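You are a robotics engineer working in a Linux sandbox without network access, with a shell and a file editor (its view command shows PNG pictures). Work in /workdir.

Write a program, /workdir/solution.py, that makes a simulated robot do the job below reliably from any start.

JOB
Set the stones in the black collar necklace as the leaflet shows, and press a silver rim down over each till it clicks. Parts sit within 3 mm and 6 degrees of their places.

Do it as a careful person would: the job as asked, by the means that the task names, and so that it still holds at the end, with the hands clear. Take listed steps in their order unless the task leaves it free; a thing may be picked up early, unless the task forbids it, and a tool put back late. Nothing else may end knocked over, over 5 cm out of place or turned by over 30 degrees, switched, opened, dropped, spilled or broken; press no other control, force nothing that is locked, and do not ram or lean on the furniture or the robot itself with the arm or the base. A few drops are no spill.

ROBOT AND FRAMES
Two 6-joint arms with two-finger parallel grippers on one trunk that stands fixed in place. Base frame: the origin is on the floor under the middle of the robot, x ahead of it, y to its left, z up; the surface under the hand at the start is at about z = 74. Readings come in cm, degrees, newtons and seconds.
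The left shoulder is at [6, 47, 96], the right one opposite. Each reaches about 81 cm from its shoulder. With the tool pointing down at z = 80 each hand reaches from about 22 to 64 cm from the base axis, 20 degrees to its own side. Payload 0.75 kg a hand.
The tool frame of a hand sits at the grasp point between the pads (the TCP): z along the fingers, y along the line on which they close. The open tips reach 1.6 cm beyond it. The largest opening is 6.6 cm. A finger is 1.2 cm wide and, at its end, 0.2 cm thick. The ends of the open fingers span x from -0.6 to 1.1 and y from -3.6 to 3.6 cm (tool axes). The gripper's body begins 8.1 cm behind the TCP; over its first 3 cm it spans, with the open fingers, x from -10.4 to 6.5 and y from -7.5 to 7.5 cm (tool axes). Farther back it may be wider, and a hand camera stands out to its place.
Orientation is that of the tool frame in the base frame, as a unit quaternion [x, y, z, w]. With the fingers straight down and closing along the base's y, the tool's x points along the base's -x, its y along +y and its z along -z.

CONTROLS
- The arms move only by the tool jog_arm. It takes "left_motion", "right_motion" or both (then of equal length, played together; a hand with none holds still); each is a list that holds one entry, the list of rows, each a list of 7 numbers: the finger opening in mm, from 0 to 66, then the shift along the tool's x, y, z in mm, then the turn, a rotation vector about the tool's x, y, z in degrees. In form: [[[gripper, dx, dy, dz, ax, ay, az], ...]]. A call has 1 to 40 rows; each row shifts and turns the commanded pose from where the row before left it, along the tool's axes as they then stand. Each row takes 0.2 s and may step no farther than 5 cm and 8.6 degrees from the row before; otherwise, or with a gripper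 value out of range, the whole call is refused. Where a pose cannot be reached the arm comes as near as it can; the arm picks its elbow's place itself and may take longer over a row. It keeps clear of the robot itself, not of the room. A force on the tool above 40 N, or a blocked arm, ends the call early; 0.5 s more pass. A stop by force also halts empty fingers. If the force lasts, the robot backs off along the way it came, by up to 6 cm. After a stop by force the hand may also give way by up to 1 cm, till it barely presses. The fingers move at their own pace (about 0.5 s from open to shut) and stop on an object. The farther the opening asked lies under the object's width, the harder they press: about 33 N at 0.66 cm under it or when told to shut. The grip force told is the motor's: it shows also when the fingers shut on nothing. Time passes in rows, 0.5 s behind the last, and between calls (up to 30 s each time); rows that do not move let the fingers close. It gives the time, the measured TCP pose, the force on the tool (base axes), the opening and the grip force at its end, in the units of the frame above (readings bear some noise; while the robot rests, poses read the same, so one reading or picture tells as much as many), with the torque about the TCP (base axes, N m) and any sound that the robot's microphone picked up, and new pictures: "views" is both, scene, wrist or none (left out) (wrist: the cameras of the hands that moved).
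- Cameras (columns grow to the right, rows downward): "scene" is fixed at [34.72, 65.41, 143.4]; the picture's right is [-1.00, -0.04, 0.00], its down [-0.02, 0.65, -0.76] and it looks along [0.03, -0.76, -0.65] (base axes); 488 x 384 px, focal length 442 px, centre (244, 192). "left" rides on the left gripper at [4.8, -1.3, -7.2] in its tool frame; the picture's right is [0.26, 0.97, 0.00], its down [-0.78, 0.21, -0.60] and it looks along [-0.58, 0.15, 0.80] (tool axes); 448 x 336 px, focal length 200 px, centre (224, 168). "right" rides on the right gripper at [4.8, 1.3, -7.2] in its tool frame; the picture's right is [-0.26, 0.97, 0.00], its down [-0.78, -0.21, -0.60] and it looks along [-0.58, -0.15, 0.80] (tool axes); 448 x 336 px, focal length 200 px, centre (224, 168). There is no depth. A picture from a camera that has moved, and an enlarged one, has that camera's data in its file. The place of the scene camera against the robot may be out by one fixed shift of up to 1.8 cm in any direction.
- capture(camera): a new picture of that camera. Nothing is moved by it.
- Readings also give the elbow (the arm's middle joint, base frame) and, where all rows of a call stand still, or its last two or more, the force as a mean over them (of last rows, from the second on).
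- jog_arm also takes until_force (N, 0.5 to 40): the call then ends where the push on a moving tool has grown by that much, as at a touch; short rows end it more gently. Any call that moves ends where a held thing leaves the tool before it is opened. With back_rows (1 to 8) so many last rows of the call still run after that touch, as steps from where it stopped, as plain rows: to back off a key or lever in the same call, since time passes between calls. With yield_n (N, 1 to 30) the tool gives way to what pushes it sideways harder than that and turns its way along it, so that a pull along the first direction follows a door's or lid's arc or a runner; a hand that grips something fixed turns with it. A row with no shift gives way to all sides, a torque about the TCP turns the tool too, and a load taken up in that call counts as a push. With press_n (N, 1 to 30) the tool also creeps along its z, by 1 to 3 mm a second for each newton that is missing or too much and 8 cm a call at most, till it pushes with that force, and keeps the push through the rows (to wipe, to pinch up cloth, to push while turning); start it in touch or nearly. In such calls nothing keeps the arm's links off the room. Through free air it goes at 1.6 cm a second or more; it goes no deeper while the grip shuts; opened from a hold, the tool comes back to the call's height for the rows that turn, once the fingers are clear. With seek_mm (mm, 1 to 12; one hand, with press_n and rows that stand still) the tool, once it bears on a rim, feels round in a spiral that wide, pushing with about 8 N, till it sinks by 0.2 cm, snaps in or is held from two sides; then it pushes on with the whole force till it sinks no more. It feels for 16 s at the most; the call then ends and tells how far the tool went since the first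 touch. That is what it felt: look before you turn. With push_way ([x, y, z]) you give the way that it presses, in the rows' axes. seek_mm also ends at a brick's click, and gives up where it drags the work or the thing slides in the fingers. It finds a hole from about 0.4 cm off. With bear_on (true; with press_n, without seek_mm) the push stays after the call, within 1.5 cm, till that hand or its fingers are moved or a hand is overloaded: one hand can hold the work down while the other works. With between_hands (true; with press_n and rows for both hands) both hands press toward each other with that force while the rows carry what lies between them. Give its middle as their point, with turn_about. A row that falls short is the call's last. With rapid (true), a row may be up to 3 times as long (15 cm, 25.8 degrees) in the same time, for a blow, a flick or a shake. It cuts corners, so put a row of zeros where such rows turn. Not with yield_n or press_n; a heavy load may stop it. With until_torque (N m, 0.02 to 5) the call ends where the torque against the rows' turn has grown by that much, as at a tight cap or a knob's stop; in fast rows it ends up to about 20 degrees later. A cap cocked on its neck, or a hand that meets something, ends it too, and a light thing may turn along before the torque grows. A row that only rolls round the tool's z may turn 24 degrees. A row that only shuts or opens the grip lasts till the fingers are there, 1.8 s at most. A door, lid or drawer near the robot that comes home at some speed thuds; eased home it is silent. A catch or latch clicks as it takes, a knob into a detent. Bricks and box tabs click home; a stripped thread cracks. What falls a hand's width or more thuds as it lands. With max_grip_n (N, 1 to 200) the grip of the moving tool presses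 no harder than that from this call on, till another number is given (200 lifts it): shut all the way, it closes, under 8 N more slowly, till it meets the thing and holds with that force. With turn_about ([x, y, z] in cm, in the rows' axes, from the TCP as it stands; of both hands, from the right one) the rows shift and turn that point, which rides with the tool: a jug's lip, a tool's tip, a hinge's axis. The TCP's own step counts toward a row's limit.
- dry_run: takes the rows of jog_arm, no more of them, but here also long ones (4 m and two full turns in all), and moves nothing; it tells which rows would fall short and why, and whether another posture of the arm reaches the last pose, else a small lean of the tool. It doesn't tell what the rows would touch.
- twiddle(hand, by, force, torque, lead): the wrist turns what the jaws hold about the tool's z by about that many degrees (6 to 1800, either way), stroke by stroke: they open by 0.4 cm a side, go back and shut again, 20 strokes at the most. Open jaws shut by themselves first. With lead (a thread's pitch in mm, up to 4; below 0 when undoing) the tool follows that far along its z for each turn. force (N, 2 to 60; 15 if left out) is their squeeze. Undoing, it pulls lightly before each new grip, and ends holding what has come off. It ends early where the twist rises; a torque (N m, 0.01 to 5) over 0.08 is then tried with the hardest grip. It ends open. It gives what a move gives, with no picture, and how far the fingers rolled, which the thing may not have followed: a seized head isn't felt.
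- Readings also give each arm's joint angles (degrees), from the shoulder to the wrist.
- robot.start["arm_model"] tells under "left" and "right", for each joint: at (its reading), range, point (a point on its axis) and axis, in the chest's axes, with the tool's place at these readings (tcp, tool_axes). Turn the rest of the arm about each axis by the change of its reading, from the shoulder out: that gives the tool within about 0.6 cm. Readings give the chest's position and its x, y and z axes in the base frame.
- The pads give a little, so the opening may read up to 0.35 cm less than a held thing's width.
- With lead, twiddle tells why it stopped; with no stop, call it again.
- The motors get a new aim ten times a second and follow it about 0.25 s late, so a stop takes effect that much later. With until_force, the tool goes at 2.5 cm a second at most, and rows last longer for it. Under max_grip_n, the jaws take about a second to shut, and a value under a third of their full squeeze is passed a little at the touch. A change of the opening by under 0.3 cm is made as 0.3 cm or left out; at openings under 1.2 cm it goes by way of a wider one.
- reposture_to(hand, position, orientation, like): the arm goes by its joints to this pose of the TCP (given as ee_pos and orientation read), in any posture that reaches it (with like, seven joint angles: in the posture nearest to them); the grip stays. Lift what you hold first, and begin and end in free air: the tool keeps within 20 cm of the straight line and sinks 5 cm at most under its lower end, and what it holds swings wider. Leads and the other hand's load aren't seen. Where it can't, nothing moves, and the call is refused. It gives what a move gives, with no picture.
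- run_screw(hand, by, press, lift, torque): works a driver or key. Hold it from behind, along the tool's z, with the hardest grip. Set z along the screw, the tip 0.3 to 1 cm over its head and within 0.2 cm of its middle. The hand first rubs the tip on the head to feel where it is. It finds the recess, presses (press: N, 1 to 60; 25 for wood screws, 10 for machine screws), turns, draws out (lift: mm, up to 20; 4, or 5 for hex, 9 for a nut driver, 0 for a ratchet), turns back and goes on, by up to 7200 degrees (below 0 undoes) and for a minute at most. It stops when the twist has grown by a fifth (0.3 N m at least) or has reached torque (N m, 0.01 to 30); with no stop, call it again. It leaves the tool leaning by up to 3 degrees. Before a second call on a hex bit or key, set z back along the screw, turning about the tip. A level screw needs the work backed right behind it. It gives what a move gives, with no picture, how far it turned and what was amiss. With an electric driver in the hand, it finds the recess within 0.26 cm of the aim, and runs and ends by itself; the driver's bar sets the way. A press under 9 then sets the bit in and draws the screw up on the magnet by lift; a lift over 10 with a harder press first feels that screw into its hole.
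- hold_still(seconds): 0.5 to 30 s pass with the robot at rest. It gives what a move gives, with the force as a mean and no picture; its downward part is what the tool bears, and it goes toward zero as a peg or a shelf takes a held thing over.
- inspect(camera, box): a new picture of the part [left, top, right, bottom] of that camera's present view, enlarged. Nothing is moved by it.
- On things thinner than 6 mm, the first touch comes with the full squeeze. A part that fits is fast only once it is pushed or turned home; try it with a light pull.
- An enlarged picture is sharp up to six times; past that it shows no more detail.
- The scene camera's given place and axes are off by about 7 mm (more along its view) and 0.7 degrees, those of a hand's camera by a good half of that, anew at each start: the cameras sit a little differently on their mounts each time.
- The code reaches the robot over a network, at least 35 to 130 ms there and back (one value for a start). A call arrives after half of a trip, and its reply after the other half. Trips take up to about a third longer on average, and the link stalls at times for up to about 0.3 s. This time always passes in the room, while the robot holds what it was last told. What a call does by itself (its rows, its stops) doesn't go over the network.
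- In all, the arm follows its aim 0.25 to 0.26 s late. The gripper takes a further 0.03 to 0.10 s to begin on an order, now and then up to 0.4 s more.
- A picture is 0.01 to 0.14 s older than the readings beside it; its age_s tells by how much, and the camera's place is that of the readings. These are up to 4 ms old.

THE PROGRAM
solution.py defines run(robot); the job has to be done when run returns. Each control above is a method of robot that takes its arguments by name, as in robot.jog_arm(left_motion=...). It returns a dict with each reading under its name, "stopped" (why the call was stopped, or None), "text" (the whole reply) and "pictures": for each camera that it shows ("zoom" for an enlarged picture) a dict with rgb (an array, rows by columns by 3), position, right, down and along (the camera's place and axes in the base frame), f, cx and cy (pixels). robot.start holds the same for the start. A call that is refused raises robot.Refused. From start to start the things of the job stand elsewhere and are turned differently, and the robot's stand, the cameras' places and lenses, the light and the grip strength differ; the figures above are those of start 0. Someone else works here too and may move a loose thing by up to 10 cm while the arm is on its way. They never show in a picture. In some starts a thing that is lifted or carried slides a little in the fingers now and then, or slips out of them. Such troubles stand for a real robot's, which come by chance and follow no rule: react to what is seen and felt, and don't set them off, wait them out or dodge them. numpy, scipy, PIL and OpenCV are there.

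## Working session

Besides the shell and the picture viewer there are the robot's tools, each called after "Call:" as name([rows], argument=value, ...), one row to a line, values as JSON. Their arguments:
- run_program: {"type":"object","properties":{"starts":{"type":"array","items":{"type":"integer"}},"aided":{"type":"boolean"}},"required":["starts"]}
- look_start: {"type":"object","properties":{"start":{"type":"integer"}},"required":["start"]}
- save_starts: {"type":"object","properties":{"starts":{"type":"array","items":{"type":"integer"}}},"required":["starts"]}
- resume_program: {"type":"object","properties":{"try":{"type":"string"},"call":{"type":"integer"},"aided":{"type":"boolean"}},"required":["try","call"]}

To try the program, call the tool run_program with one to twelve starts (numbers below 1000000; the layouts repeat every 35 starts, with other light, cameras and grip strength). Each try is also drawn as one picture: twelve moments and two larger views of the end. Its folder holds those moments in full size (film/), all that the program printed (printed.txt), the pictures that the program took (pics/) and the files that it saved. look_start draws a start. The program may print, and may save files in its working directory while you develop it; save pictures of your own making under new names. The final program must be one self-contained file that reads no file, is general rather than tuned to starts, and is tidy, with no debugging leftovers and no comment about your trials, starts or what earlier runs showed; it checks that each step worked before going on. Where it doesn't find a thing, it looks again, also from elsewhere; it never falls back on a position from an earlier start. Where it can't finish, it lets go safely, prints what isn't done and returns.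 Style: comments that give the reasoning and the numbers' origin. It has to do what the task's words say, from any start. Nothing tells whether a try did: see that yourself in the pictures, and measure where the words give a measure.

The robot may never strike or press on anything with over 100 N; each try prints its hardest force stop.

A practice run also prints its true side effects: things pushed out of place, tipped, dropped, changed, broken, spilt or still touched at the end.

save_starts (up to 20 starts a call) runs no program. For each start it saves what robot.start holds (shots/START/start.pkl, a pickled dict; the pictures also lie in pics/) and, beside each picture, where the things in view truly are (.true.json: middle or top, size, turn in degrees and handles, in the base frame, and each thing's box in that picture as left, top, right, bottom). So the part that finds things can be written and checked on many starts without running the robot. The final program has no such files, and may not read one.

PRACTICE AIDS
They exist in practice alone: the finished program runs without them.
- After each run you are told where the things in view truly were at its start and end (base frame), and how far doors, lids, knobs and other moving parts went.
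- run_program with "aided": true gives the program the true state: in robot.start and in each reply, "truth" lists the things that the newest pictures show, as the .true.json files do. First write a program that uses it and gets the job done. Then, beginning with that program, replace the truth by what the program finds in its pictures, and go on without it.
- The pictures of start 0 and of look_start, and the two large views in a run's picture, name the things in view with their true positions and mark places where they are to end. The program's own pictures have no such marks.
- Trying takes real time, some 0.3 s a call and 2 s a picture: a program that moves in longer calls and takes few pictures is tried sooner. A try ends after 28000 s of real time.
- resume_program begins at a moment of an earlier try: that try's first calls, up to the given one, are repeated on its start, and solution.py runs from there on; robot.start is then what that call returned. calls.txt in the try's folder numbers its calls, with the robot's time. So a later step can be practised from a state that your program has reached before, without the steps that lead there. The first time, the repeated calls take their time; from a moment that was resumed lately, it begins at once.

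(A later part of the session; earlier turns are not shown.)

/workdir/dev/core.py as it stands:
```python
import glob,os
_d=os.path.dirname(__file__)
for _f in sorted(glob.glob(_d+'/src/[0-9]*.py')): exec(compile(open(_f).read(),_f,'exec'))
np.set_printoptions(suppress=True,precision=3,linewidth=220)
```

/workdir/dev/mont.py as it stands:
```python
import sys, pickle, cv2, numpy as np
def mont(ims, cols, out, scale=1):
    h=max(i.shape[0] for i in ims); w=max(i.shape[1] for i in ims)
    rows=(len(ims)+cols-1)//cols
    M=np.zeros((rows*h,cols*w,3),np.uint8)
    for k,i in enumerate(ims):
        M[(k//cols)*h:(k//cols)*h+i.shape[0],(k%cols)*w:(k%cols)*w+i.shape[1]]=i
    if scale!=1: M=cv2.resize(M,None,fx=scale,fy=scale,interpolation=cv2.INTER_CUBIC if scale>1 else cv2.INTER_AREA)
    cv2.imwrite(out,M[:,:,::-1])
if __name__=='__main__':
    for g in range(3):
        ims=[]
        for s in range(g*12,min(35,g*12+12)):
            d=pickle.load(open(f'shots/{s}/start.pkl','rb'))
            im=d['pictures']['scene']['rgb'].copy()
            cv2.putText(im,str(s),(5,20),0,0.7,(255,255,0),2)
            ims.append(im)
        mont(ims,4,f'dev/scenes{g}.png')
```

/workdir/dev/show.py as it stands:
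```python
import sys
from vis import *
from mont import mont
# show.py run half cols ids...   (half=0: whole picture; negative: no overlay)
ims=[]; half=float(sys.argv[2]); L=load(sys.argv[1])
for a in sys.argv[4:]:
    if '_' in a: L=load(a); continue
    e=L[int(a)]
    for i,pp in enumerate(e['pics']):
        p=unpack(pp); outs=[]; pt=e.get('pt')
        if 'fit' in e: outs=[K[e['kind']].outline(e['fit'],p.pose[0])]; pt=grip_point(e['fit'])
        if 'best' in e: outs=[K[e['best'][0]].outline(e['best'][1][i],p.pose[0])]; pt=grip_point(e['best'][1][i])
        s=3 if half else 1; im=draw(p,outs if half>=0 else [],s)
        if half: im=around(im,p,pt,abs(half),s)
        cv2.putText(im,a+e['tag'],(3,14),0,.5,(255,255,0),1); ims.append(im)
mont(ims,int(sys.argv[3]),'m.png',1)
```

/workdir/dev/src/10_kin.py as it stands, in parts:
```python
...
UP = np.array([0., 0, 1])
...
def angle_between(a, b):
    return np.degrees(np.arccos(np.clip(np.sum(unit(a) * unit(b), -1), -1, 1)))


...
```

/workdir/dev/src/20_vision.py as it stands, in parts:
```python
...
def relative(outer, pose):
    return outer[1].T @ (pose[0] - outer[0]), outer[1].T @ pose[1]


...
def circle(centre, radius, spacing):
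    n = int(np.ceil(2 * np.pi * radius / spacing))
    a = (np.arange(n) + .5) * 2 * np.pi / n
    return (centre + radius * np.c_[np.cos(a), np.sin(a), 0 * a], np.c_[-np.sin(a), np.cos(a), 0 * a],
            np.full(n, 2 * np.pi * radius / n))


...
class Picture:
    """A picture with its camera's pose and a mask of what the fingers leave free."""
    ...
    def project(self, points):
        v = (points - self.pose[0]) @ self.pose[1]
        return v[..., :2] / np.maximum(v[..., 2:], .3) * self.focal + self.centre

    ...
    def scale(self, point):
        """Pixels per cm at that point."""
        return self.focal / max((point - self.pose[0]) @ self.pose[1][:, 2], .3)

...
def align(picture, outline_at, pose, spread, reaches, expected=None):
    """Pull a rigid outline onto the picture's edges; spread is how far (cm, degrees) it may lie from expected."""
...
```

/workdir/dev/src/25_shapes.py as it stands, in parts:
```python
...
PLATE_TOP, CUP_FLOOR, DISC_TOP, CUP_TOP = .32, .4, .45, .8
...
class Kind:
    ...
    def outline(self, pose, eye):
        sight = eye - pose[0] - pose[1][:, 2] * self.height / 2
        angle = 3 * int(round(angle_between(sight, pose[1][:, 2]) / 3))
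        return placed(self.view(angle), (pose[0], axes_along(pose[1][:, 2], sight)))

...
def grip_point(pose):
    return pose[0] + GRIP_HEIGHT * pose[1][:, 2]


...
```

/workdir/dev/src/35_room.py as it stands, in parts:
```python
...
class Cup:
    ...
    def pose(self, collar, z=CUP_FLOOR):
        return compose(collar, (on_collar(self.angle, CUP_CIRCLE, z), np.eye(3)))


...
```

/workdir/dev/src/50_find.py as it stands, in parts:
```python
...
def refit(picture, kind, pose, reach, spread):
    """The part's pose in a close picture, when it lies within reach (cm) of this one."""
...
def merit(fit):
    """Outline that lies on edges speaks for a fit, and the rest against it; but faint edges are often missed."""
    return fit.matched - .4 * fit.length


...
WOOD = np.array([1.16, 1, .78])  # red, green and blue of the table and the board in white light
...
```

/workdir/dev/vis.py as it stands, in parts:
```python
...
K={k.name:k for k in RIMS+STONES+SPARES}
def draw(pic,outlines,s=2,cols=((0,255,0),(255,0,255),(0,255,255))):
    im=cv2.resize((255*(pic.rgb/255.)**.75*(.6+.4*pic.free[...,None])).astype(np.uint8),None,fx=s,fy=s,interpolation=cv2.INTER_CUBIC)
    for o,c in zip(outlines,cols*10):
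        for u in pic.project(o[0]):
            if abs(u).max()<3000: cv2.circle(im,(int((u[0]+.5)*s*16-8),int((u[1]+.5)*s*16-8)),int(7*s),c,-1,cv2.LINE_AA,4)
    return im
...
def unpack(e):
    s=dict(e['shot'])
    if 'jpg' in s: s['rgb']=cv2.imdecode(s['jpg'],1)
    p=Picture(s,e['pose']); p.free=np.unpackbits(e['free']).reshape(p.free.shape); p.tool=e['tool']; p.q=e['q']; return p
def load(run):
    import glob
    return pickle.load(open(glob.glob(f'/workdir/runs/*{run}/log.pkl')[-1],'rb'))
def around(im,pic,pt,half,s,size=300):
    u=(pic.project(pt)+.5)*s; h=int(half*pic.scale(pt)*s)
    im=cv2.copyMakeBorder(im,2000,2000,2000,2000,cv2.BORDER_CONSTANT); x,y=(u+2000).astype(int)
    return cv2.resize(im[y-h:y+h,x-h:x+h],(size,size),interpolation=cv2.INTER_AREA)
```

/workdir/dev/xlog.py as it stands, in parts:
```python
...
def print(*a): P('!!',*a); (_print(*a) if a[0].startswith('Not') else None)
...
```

View /workdir/start0/pics/000_scene.png

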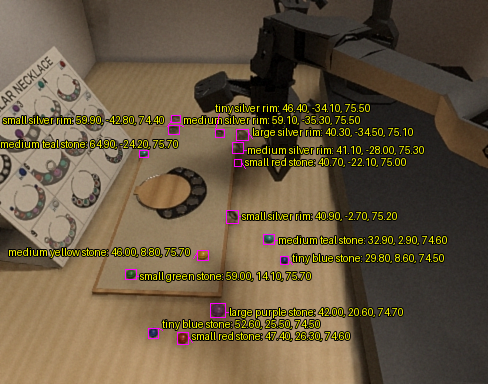

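```bash
cd /workdir/runs; for s in 0 12 13 33; do echo == $s; grep -B1 "SITS.*stone" 024_start$s/out.txt | grep -v "^--" | paste - - | sed 's/  */ /g' | cut -c1-170 | head -14; done
```

```text
== 0
 221 refit sits #29 0.59/17.7 [ 0.07 -0.08 -0.04] 4.5	 221 SITS True large purple stone <large [49.1, -10.0, 76.2] T0>
 260 refit sits #38 0.43/16.3 [ 0.19 -0.05 0.04] 2.3	 260 SITS False medium teal stone <medium [50.0, -13.6, 76.1] T0>
1188 refit sits #175 0.59/14.2 [-0. -0.06 0.1 ] 2.0	1188 SITS True small red stone <small [50.4, -17.6, 76.3] T3>
2791 refit sits #609 0.54/11.9 [ 0.13 0.09 -0.03] 4.4	2791 SITS True tiny blue stone <tiny [52.4, -19.9, 76.1] T3>
== 12
 181 refit sits #26 0.57/20.3 [ 0.17 -0.11 0.02] 0.8	 181 SITS True large purple stone <large [49.1, 0.0, 76.2] T0>
 220 refit sits #35 0.81/17.1 [ 0.01 -0. 0.1 ] 0.2	 220 SITS True medium teal stone <medium [50.0, 3.6, 76.1] T0>
 263 refit sits #46 0.56/17.0 [ 0.2 -0.05 0.01] 2.6	 263 SITS False medium teal stone <medium [50.0, -3.6, 76.1] T0>
 682 refit sits #105 0.80/17.1 [-0.3 0.19 0.14] 2.5	 682 SITS False medium teal stone <medium [49.3, -3.3, 76.5] T14>
 734 refit sits #115 0.53/16.5 [0.04 0.34 0.04] 1.9	 734 SITS False medium teal stone <medium [49.3, -3.3, 76.2] T2>
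 829 refit sits #129 0.64/15.8 [0.02 0.19 0.03] 6.1	 829 SITS True medium teal stone <medium [50.1, -3.8, 76.6] T0>
 889 refit sits #144 0.55/14.7 [-0.85 -0.1 0.18] 1.6	 889 SITS False small red stone <small [55.3, 4.7, 76.6] T0>
1154 refit sits #198 0.59/14.4 [ 0. -0.09 -0.05] 1.9	1154 SITS True small red stone <small [55.4, 4.8, 76.6] T0>
1195 refit sits #209 0.49/14.5 [0.04 0.33 0.03] 1.1	1195 SITS False small red stone <small [51.1, -7.0, 76.6] T0>
1243 refit sits #221 0.53/14.7 [0.11 0.15 0.04] 1.6	1243 SITS True small red stone <small [51.1, -7.2, 76.6] T0>
1324 refit sits #235 0.55/11.8 [-0.06 -0.22 -0.02] 0.4	1324 SITS False tiny blue stone <tiny [58.6, 4.8, 76.5] T0>
1602 refit sits #281 0.52/11.6 [-0.03 -0.36 0.04] 1.4	1602 SITS False tiny blue stone <tiny [50.8, 1.6, 76.8] T3>
1675 refit sits #296 0.53/12.2 [-0.14 0.22 0.09] 1.4	1675 SITS False tiny blue stone <tiny [61.9, -8.7, 76.2] T3>
== 13
 162 refit sits #24 0.48/20.3 [ 0.25 -0.01 -0.01] 4.3	 162 SITS False large purple stone <large [49.1, 5.0, 76.2] T0>
 252 refit sits #41 0.58/17.2 [-0.31 -0.1 0.12] 1.6	 252 SITS False large purple stone 
 411 refit sits #79 0.47/20.3 [-0.38 0.03 0. ] 1.9	 411 SITS False large purple stone 
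5622 refit sits #1343 0.54/11.2 [-0. 0.01 0.07] 5.2	5622 SITS True tiny blue stone <tiny [43.9, 5.4, 76.1] T5>
== 33
 171 refit sits #23 0.84/19.3 [-0.04 0.03 0.03] 0.6	 171 SITS True large purple stone <large [44.1, 5.0, 76.2] T0>
 209 refit sits #33 0.56/16.4 [-0.03 0.17 0.1 ] 2.0	 209 SITS True medium teal stone <medium [45.0, 8.6, 76.1] T0>
 329 refit sits #55 0.71/15.4 [0.08 0.05 0.05] 5.2	 329 SITS True medium teal stone <medium [45.0, 1.4, 76.1] T0>
 372 refit sits #66 0.75/14.2 [ 0.01 -0. 0.1 ] 4.5	 372 SITS True small red stone <small [47.1, 11.2, 76.1] T0>
 419 refit sits #76 0.79/14.6 [-0.08 0.06 0.08] 3.9	 419 SITS True small red stone <small [47.1, -1.2, 76.1] T0>
 462 refit sits #86 0.50/12.1 [-0.18 0.15 0.07] 0.1	 462 SITS False tiny blue stone <tiny [49.8, -2.5, 76.1] T0>
 539 refit sits #101 0.65/10.3 [-0.03 -0.2 0.07] 1.2	 539 SITS True tiny blue stone <tiny [49.9, 12.6, 76.1] T0>
 578 refit sits #111 0.61/11.9 [ 0.18 -0.05 -0.05] 2.3	 578 SITS False tiny blue stone <tiny [50.0, -2.6, 76.0] T0>
 619 refit sits #123 0.74/8.9 [ 0.08 -0.04 0.05] 1.3	 619 SITS True tiny blue stone <tiny [50.1, -2.6, 76.0] T0>
```

```bash
cd /workdir/dev; python3 show.py 024_start0 -2.4 6 29 38 175 609 024_start12 26 35 46 105 115 129 024_start13 24 1343 024_start33 23 33 66 86 101 111
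```

```text
(no output)
```

View /workdir/dev/m.png

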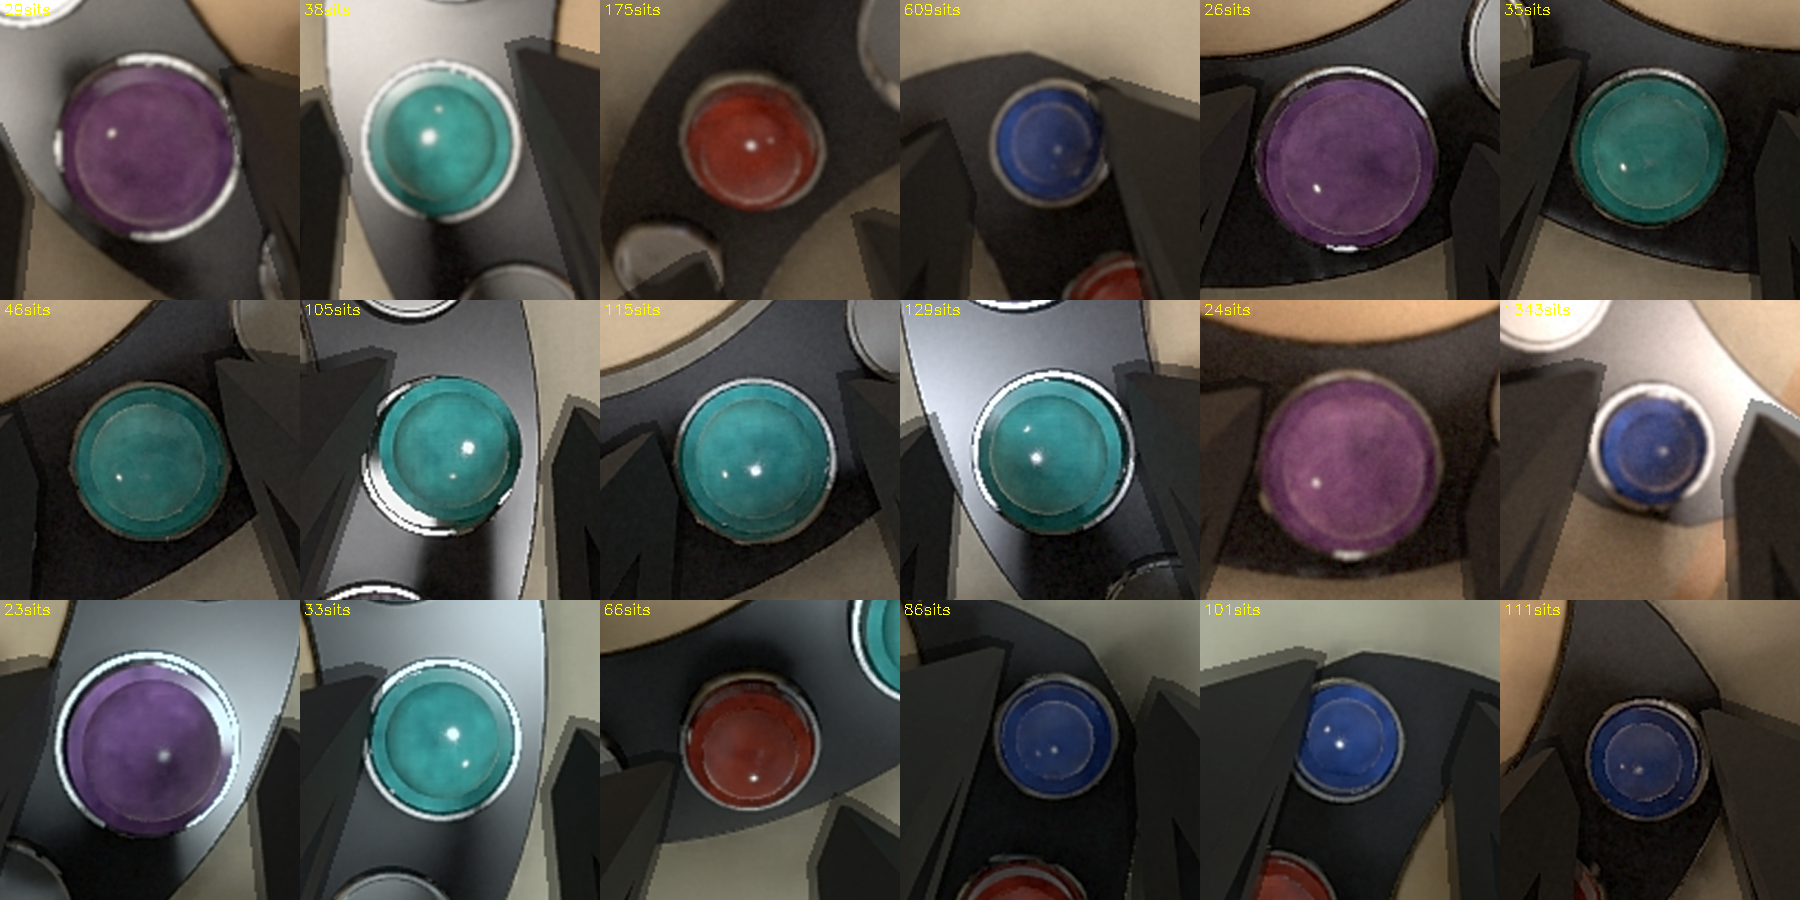

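```bash
cd /workdir/dev; cat > b1.py <<'E'
from vis import *
import copy,re
from mont import mont
def balanced(picture):
    pixels = picture.smooth[::4, ::4].reshape(-1, 3)
    wood = pixels[(pixels.mean(1) > 50) & (pixels[:, 0] > 1.1 * pixels[:, 2])]
    gains = np.clip(WOOD / np.median(wood / wood[:, 1:2], 0), .88, 1.12) if len(wood) > 200 else 1
    return (picture.rgb*gains).astype(np.float32)
def tinted(picture,kind,k=1.3):
    rgb=balanced(picture); a=np.radians(2*kind.hue-np.array([0,120,240]))
    along,across=rgb@np.cos(a),rgb@np.sin(a)
    t=np.maximum(along-k*np.maximum(abs(across)-.2*along,0),0)
    p=Picture(dict(rgb=np.repeat(np.clip(t,0,255)[...,None],3,2).astype(np.uint8),f=picture.focal,cx=picture.centre[0]+.5,cy=picture.centre[1]+.5),picture.pose); p.free=picture.free
    return p
if __name__=='__main__':
  ims=[]
  for run,ids in (('024_start0',(29,38,175,609)),('024_start12',(26,35,46,105,115,129)),('024_start13',(24,1343)),('024_start33',(23,33,66,86,101,111))):
    L=load(run)
    for i in ids:
        e=L[i]; p=unpack(e['pics'][0]); k=K[e['kind']]; t=tinted(p,k)
        f=refit(t,k,e['prior'],.8,[.4,.4,.05,5,5,5]); rel=relative(e['prior'],f.pose)
        print(run,i,'%.2f'%(f.matched/f.length),grip_point(rel),'%.1f'%angle_between(rel[1][:,2],UP))
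        im=around(draw(t,[k.outline(f.pose,p.pose[0])],3),t,grip_point(e['prior']),2.4,3); ims.append(im)
  mont(ims,6,'m.png',1)
E
python3 b1.py
```

```text
024_start0 29 0.61 [ 0.007 -0.009  0.548] 3.5
024_start0 38 0.74 [0.034 0.021 0.557] 2.8
024_start0 175 0.54 [ 0.    -0.038  0.613] 3.1
024_start0 609 0.72 [0.174 0.009 0.5  ] 4.7
024_start12 26 0.64 [-0.015 -0.035  0.582] 1.2
024_start12 35 0.59 [ 0.007 -0.037  0.569] 0.8
024_start12 46 0.53 [-0.01  -0.094  0.555] 3.4
024_start12 105 0.75 [-0.263  0.161  0.544] 3.9
024_start12 115 0.54 [-0.143  0.213  0.603] 0.3
024_start12 129 0.60 [-0.057  0.11   0.427] 1.0
024_start13 24 0.56 [ 0.04  -0.05   0.565] 3.2
024_start13 1343 0.74 [0.093 0.004 0.581] 2.6
024_start33 23 0.63 [-0.026  0.036  0.559] 1.7
024_start33 33 0.63 [ 0.059 -0.028  0.556] 0.7
024_start33 66 0.62 [ 0.038 -0.035  0.553] 2.5
024_start33 86 0.68 [-0.079  0.092  0.561] 1.8
024_start33 101 0.73 [ 0.042 -0.004  0.511] 3.5
024_start33 111 0.51 [-0.023 -0.016  0.551] 0.4
```

View /workdir/dev/m.png

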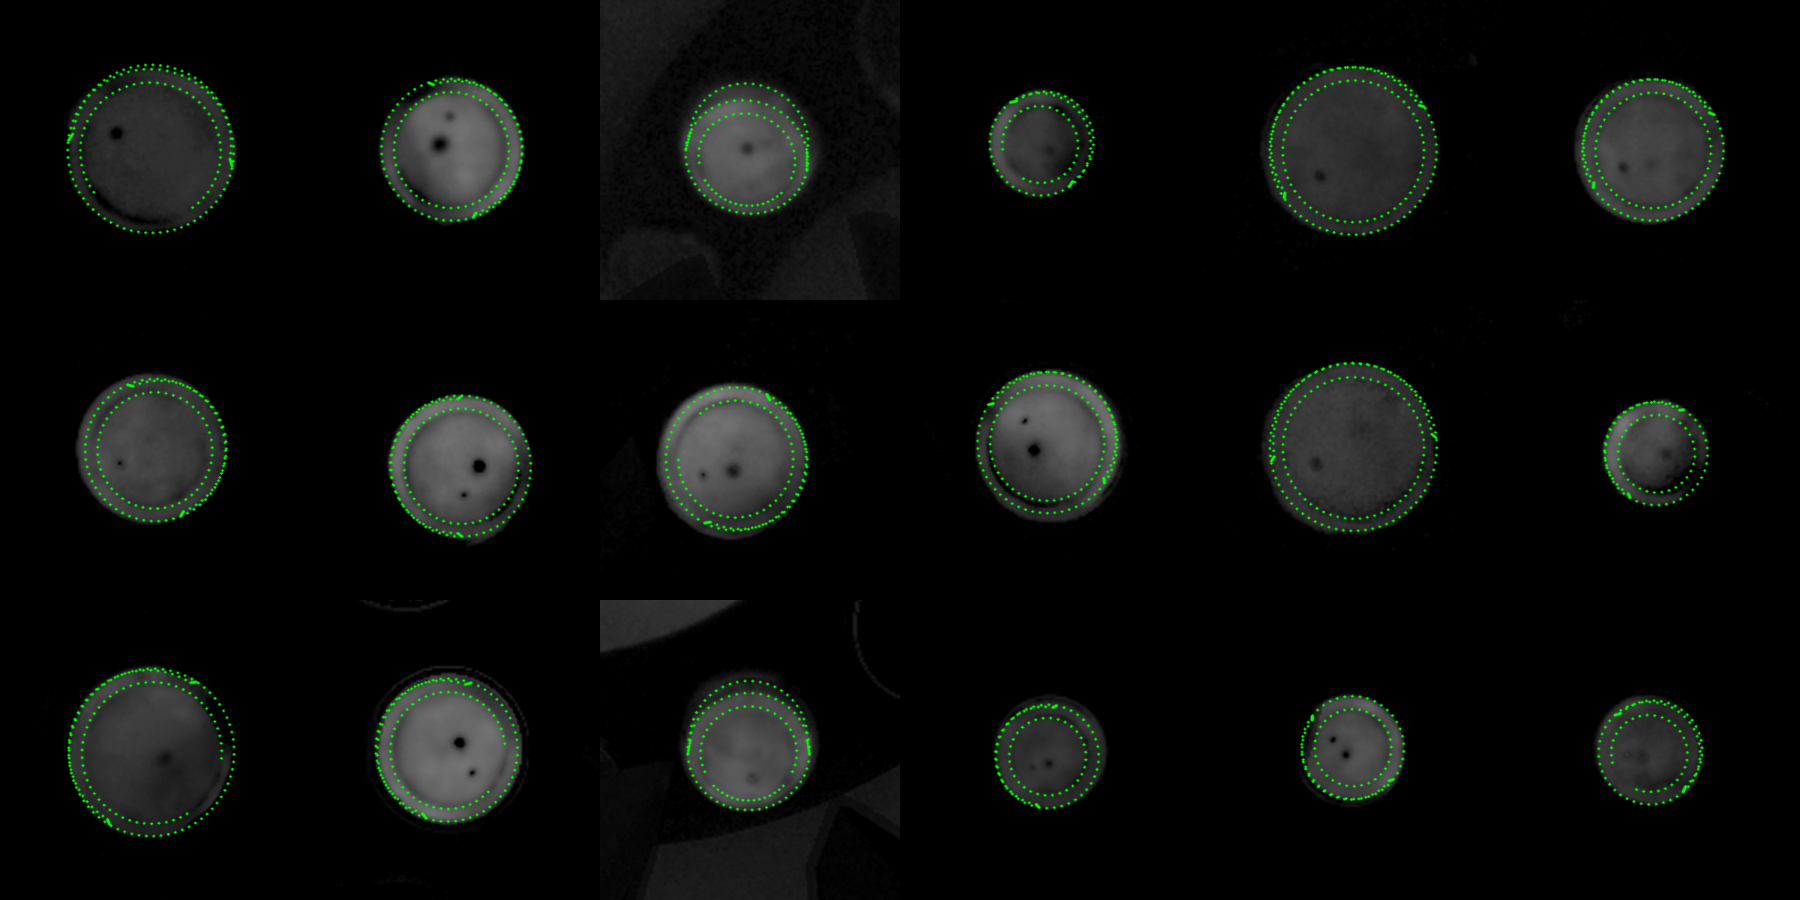

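```bash
cd /workdir/dev; cat > b2.py <<'E'
from b1 import *
def blob_offset(p,k,pose):
    t=tinted(p,k); tone=t.smooth[...,0]
    pts=np.vstack([circle([0,0,max(z,CUP_TOP-CUP_FLOOR)],max(r,.05),.1)[0] for r,z in k.profile])@pose[1].T+pose[0]
    want=cv2.fillConvexPoly(np.zeros_like(p.free),cv2.convexHull(np.round(p.project(pts)*16).astype(np.int32)),1,shift=4)
    sc=p.scale(pose[0]); n=int(.7*sc)
    near=cv2.dilate(want,cv2.getStructuringElement(cv2.MORPH_ELLIPSE,(2*n+1,2*n+1)))*p.free
    level=np.median(tone[want*p.free>0])
    seen=(tone>max(.35*level,8))*near
    a,b=np.argwhere(want*p.free),np.argwhere(seen)
    return np.linalg.norm(a.mean(0)-b.mean(0))/sc,len(b)/len(a),level,len(a)/want.sum()
for run in ('024_start0','024_start12','024_start13','024_start33'):
    L=load(run)
    for i,e in enumerate(L):
        if e['tag']=='sits' and 'stone' in e['kind']:
            print(run,i,e['kind'],np.array(blob_offset(unpack(e['pics'][0]),K[e['kind']],e['prior'])))
E
python3 b2.py; cat > b3.py <<'E'
from b1 import *
for run in ('024_start0','024_start12','024_start13','024_start33'):
    L=load(run); rows=[]
    for i,e in enumerate(L[:130]):
        if e['tag']=='watch' and 'stone' in e['kind']:
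            p=unpack(e['pics'][0]); k=K[e['kind']]; row=[i]
            for pic in (p,tinted(p,k)):
                st=align(pic,lambda at:k.outline(at,pic.pose[0]),e['prior'],[.01]*3+[.1]*3,[1.5]); fr=refit(pic,k,e['prior'],.6,[.2]*3+[6]*3)
                row+=[st.matched/max(st.length,.1),(merit(fr)-merit(st))/max(st.length,.1),np.linalg.norm(grip_point(fr.pose)-grip_point(e['prior']))]
            rows.append(row)
    r=np.array(rows); print(run,len(r)); print(np.percentile(r[:,1:],[0,10,50,90,100],axis=0).round(2)); print(r[(r[:,2]>.15)|(r[:,5]>.15)].round(2))
E
python3 b3.py
```

```text
024_start0 29 large purple stone [ 0.046  0.953 23.029  1.   ]
024_start0 38 medium teal stone [ 0.083  0.939 54.293  1.   ]
024_start0 175 small red stone [ 0.042  1.149 53.396  1.   ]
024_start0 609 tiny blue stone [ 0.21   1.022 23.866  0.949]
024_start12 26 large purple stone [ 0.025  1.04  25.856  1.   ]
024_start12 35 medium teal stone [ 0.014  1.065 38.064  1.   ]
024_start12 46 medium teal stone [ 0.028  1.087 37.111  1.   ]
024_start12 105 medium teal stone [ 0.257  0.988 60.893  0.955]
024_start12 115 medium teal stone [ 0.35   1.082 55.115  1.   ]
024_start12 129 medium teal stone [ 0.118  1.007 49.162  1.   ]
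024_start12 144 small red stone [0.803 1.036 5.091 0.912]
024_start12 198 small red stone [ 0.111  1.243 42.438  1.   ]
024_start12 209 small red stone [ 0.169  1.284 46.975  1.   ]
024_start12 221 small red stone [ 0.155  1.275 45.185  1.   ]
024_start12 235 tiny blue stone [ 0.045  1.153 35.431  0.911]
024_start12 281 tiny blue stone [ 0.269  1.263 29.379  0.97 ]
024_start12 296 tiny blue stone [ 0.329  1.127 23.446  1.   ]
024_start13 24 large purple stone [ 0.022  1.043 28.7    1.   ]
024_start13 41 large purple stone [ 0.11   1.067 21.048  0.9  ]
024_start13 79 large purple stone [ 0.219  1.067 23.98   0.995]
024_start13 1343 tiny blue stone [ 0.033  0.885 33.919  1.   ]
024_start33 23 large purple stone [ 0.076  0.953 25.043  1.   ]
024_start33 33 medium teal stone [ 0.035  1.035 67.621  1.   ]
024_start33 55 medium teal stone [ 0.023  1.009 55.447  1.   ]
024_start33 66 small red stone [ 0.053  1.061 48.423  1.   ]
024_start33 76 small red stone [ 0.025  1.131 35.201  1.   ]
024_start33 86 tiny blue stone [ 0.054  1.132 25.151  1.   ]
024_start33 101 tiny blue stone [ 0.036  1.014 44.314  0.918]
024_start33 111 tiny blue stone [ 0.015  1.082 25.184  1.   ]
024_start33 123 tiny blue stone [ 0.058  1.036 26.849  0.934]
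024_start0 30
[[ 0.41 -0.01  0.    0.13  0.02  0.03]
 [ 0.66 -0.01  0.    0.37  0.08  0.09]
 [ 0.78  0.    0.01  0.41  0.14  0.49]
 [ 0.81  0.03  0.1   0.49  0.17  0.55]
 [ 0.87  0.09  0.64  0.52  0.3   0.65]]
[[ 21.     0.81   0.01   0.     0.38   0.17   0.18]
 [ 34.     0.74   0.01   0.     0.36   0.3    0.22]
 [ 36.     0.7    0.09   0.08   0.49   0.17   0.08]
 [ 43.     0.41   0.03   0.64   0.13   0.18   0.65]
 [ 49.     0.87   0.     0.     0.43   0.22   0.34]
 [ 57.     0.78   0.01   0.01   0.4    0.16   0.52]
 [ 73.     0.77   0.01   0.02   0.38   0.17   0.54]
 [ 89.     0.79  -0.     0.01   0.41   0.16   0.53]
 [ 93.     0.8   -0.     0.01   0.41   0.17   0.5 ]
 [113.     0.82  -0.01   0.01   0.41   0.15   0.5 ]
 [117.     0.79   0.01   0.01   0.41   0.15   0.53]]
024_start12 43
[[ 0.45 -0.19  0.    0.2  -0.01  0.01]
 [ 0.69 -0.14  0.01  0.5   0.01  0.02]
 [ 0.77  0.02  0.05  0.62  0.05  0.07]
 [ 0.83  0.06  0.23  0.69  0.14  0.17]
 [ 0.88  0.16  0.46  0.74  0.35  0.57]]
[[ 31.     0.78   0.     0.01   0.51   0.2    0.17]
 [103.     0.82   0.01   0.     0.66   0.18   0.16]
 [121.     0.54   0.16   0.09   0.23   0.35   0.2 ]]
024_start13 45
[[ 0.27 -0.16  0.    0.18 -0.08  0.02]
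 [ 0.53 -0.08  0.03  0.39  0.02  0.04]
 [ 0.59  0.08  0.17  0.47  0.1   0.13]
 [ 0.64  0.16  0.31  0.52  0.15  0.36]
 [ 0.67  0.32  0.49  0.58  0.2   0.51]]
[[22.    0.53  0.13  0.4   0.51  0.16  0.15]
 [30.    0.27  0.32  0.16  0.18  0.2   0.19]
 [36.    0.53  0.16  0.16  0.42  0.17  0.13]
 [38.    0.58  0.17  0.23  0.47  0.19  0.14]
 [55.    0.51  0.16  0.17  0.45  0.07  0.23]
 [59.    0.54  0.17  0.2   0.38 -0.08  0.45]
 [61.    0.49  0.19  0.18  0.42  0.04  0.32]
 [64.    0.57  0.08  0.1   0.45  0.15  0.19]]
024_start33 52
[[ 0.7  -0.22  0.    0.45 -0.03  0.01]
 [ 0.74 -0.02  0.01  0.6   0.    0.02]
 [ 0.79  0.02  0.03  0.68  0.04  0.08]
 [ 0.87  0.04  0.15  0.75  0.12  0.13]
 [ 0.92  0.08  0.31  0.79  0.16  0.22]]
[[ 81.     0.77   0.03   0.     0.45   0.16   0.21]
 [ 96.     0.88   0.01   0.01   0.69   0.15   0.13]
 [ 98.     0.82   0.02   0.05   0.64   0.16   0.12]
 [100.     0.77  -0.07   0.31   0.6    0.16   0.08]]
```

```bash
cd /workdir/dev; grep -h "HOLD" ../runs/024_start{0,12,13,33}/out.txt | head -40 | cut -c1-100; python3 show.py 024_start13 2.2 6 19 22 28 30 59 61 024_start0 41 43 024_start12 119 121; sed -n 1,60p ../runs/024_start13/out.txt | cut -c1-200
```

```text
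3426   HOLD (np.False_, np.False_) #708 0.26/22.3 0.46/22.6 0.20 2
3427   HOLD (np.False_, np.False_) #709 0.30/22.5 0.44/22.7 0.21 3
3428   HOLD (np.False_, np.False_) #710 0.29/22.6 0.47/22.8 0.19 2
3429   HOLD (np.False_, np.False_) #711 0.33/22.5 0.46/22.7 0.20 2
3430   HOLD (np.False_, np.False_) #712 0.32/22.6 0.44/22.8 0.16 2
3431   HOLD (np.False_, np.False_) #713 0.34/22.6 0.44/22.7 0.17 1
3717   HOLD (np.True_, np.True_) #768 0.41/24.6 0.60/24.2 0.06 6
3724   HOLD (np.True_, np.True_) #772 0.50/24.3 0.70/24.1 0.08 2
4339   HOLD (np.False_, np.False_) #873 0.33/18.8 0.33/18.8 0.36 2
 984   HOLD (np.True_, np.True_) #162 0.47/10.3 0.83/10.7 0.27 2
1404   HOLD (np.True_, np.True_) #249 0.49/7.1 0.69/7.9 0.27 4
1412   HOLD (np.False_, np.False_) #254 0.30/8.0 0.45/8.5 0.39 0
 197   HOLD (np.True_, np.True_) #30 0.27/15.3 0.60/14.7 0.12 6
 346   HOLD (np.True_, np.True_) #61 0.49/15.6 0.71/14.2 0.18 6
5560   HOLD (np.True_, np.True_) #1331 0.61/6.6 0.77/7.9 0.32 7
6356   HOLD (np.False_, np.False_) #1439 0.34/15.9 0.45/16.4 0.30 3
6401   HOLD (np.True_, np.True_) #1448 0.34/15.6 0.62/15.2 0.27 6
6404   HOLD (np.True_, np.True_) #1450 0.49/15.5 0.68/15.8 0.24 1
 800   HOLD (np.True_, np.True_) #158 0.48/19.7 0.70/19.4 0.08 5
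  68 ready [57.43  4.76 74.8 ] [ 0.   0.2 -0.4  0.3 -0.8  3.3] [ 0.6  0.6 -0.4 -3.2  0.2 -2.4]
 114 survey [57.43  4.76 74.8 ] 46 metea 26,29 T166 m5; tiblu 37,19 T165 m4; meyel 46,24 T6 m5; lapur 53,36 T2 m6; smred 49,42 T7 m4; smred 64,25 T30 m4; smgre 59,29 T173 m4; larim 37,0 T7 m15; tiblu 
 126  identify #12 large  T0 m12.8 | large  T179 m7.8 | large  T150 m-0.8 | large  T24 m-1.1 0.71/18.9 0.77/19.0
 126 examined True large purple stone [52.9 35.8 74.3] T0 <large [52.4, 36.0, 74.7] T0>
 126 PLAN large purple stone [52.9 35.8 74.3] T0 cup 0 left cost 2.7 slant 27 lean 27 pad [-0.   0.   1.4] open 3.8
 131   refit take #13 0.73/20.3 [-0.03  0.01  0.25] 1.2
 132   refit take #14 0.69/20.5 [-0.01  0.01 -0.04] 1.1
 138   took w -0.15 off pad [-0.04  0.   -0.15] tipgap 0.14
 141   refit lift #15 0.67/15.3 [0.01 0.02 0.  ] 1.5
 141   lifted #16 0.67/15.1 0.68/15.2 0.02 2 tipgap 0.11
 150    over #17 0.63/15.2 0.66/14.8 0.04 0 collar 0.84/44.8 [-0.09 -0.05  3.53]
 151    over #18 0.59/15.1 0.76/14.4 0.21 5 collar 0.82/49.7 [-0.24  0.2   1.04]
 152    over #19 0.55/15.1 0.59/15.0 0.21 4 collar 0.82/47.0 [-0.  -0.1  1. ]
 154    over #20 0.62/15.0 0.61/15.1 0.20 4 collar 0.82/49.6 [-0.09  0.12  0.64]
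 155    over #21 0.53/15.1 0.61/15.5 0.42 5 collar 0.82/47.2 [ 0.13 -0.11  0.83]
 156    over #22 0.53/15.2 0.66/14.8 0.41 5 collar 0.82/47.6 [ 0.12 -0.13  0.99]
 157    over #23 0.60/15.0 0.73/14.7 0.18 0 collar 0.82/47.2 [ 0.03 -0.05  0.88]
 162    collar 0.84/45.4 [0.02 0.07 0.22]
 162   refit sits #24 0.48/20.3 [ 0.25 -0.01 -0.01] 4.3
 162   SITS False large purple stone <large [49.1, 5.0, 76.2] T0>
 162 !! Trying again: the large purple stone didn't go home.
 171  identify #25 large  T0 m10.0 | large  T173 m3.1 | large  T166 m1.2 | large  T153 m0.5 0.70/18.7 0.63/18.9
 171 examined True large purple stone [49.5  4.8 76.2] T0 <large [49.1, 5.0, 76.2] T0>
 171 PLAN large purple stone [49.5  4.8 76.2] T0 cup 0 left cost 3.2 slant 27 lean 27 pad [-0.   0.   1.4] open 3.8
 177   refit take #26 0.69/20.3 [ 0.03 -0.02  0.02] 1.6
 178   refit take #27 0.71/20.5 [-0.   -0.02 -0.07] 1.6
 184   took w 0.24 off pad [ 0.12  0.   -0.07] tipgap 0.14
 187   refit lift #28 0.62/18.8 [0.01 0.02 0.01] 2.3
 187   lifted #29 0.62/18.8 0.63/18.0 0.04 4 tipgap 0.08
 197   HOLD (np.True_, np.True_) #30 0.27/15.3 0.60/14.7 0.12 6
 198    over #31 0.62/14.3 0.63/13.9 0.03 3 collar 0.28/45.1 [-0.05  0.12  3.38]
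 198 !! Trying again: the collar isn't where it was.
 201   LAY [32.   6.  75.3] tilt 0 lean 22 cost 15.1
 223   laid <large [31.6, 6.0, 74.7] T0> 
 223 PLAN large purple stone [31.9  5.8 75.4] T0 cup 0 left cost 2.5 slant 27 lean 27 pad [-0.   0.   1.4] open 3.8
 225   refit take #32 0.77/20.2 [ 0.03  0.04 -0.8 ] 0.8
 227   refit take #33 0.73/20.5 [-0.01 -0.   -0.01] 1.0
 232   took w -0.15 off pad [ 0.07  0.   -0.06] tipgap 0.17
 235   refit lift #34 0.59/15.5 [0.01 0.   0.  ] 0.7
 235   lifted #35 0.60/16.1 0.67/14.9 0.07 5 tipgap 0.15
 242    over #36 0.53/15.7 0.71/14.5 0.17 4 collar 0.55/43.5 [0.36 0.05 3.31]
 243    over #37 0.54/16.0 0.48/15.2 0.32 2 collar 0.49/49.9 [0.32 0.04 1.29]
 245    over #38 0.58/15.6 0.78/14.3 0.24 4 collar 0.52/46.9 [ 0.14 -0.02  0.9 ]
 246    over #39 0.58/15.7 0.72/15.0 0.18 2 collar 0.53/46.6 [ 0.05 -0.12  0.78]
 247    over #40 0.58/15.8 0.71/15.4 0.17 2 collar 0.51/48.5 [0.04 0.04 0.78]
 252    collar 0.53/52.3 [ 0.07 -0.15  0.06]
 252   refit sits #41 0.58/17.2 [-0.31 -0.1   0.12] 1.6
 252   SITS False large purple stone 
 252 !! Trying again: the large purple stone didn't go home.
 263  identify #42 large  T12 m10.8 | large  T170 m4.5 | large  T137 m1.8 | large  T147 m-0.3 0.75/19.4 0.62/18.8
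 263 examined True large purple stone [49.3  5.2 76.8] T12 <large [49.0, 5.3, 76.8] T12>
 263 PLAN large purple stone [49.3  5.2 76.8] T12 cup 0 left cost 3.6 slant 21 lean 33 pad [0.02 0.   1.4 ] open 3.8
 268   refit take #43 0.73/19.2 [-0.02 -0.06 -0.08] 1.6
 270   refit take #44 0.71/19.4 [-0.03 -0.01 -0.02] 0.6
 275   took w -0.15 off pad [-0.31  0.    0.01] tipgap 0.37
 278   refit lift #45 0.67/14.5 [-0.02  0.31  0.04] 0.3
 278   lifted #46 0.67/14.4 0.66/14.5 0.01 1 tipgap 0.26
 288    over #47 0.67/14.3 0.78/14.7 0.09 3 collar 0.46/45.7 [-0.04 -0.14  3.13]
 289    over #48 0.63/14.3 0.64/14.8 0.19 5 collar 0.49/48.4 [0.32 0.04 1.23]
 291    over #49 0.62/13.9 0.69/15.5 0.31 5 collar 0.47/47.9 [-0.1   0.04  0.95]
```

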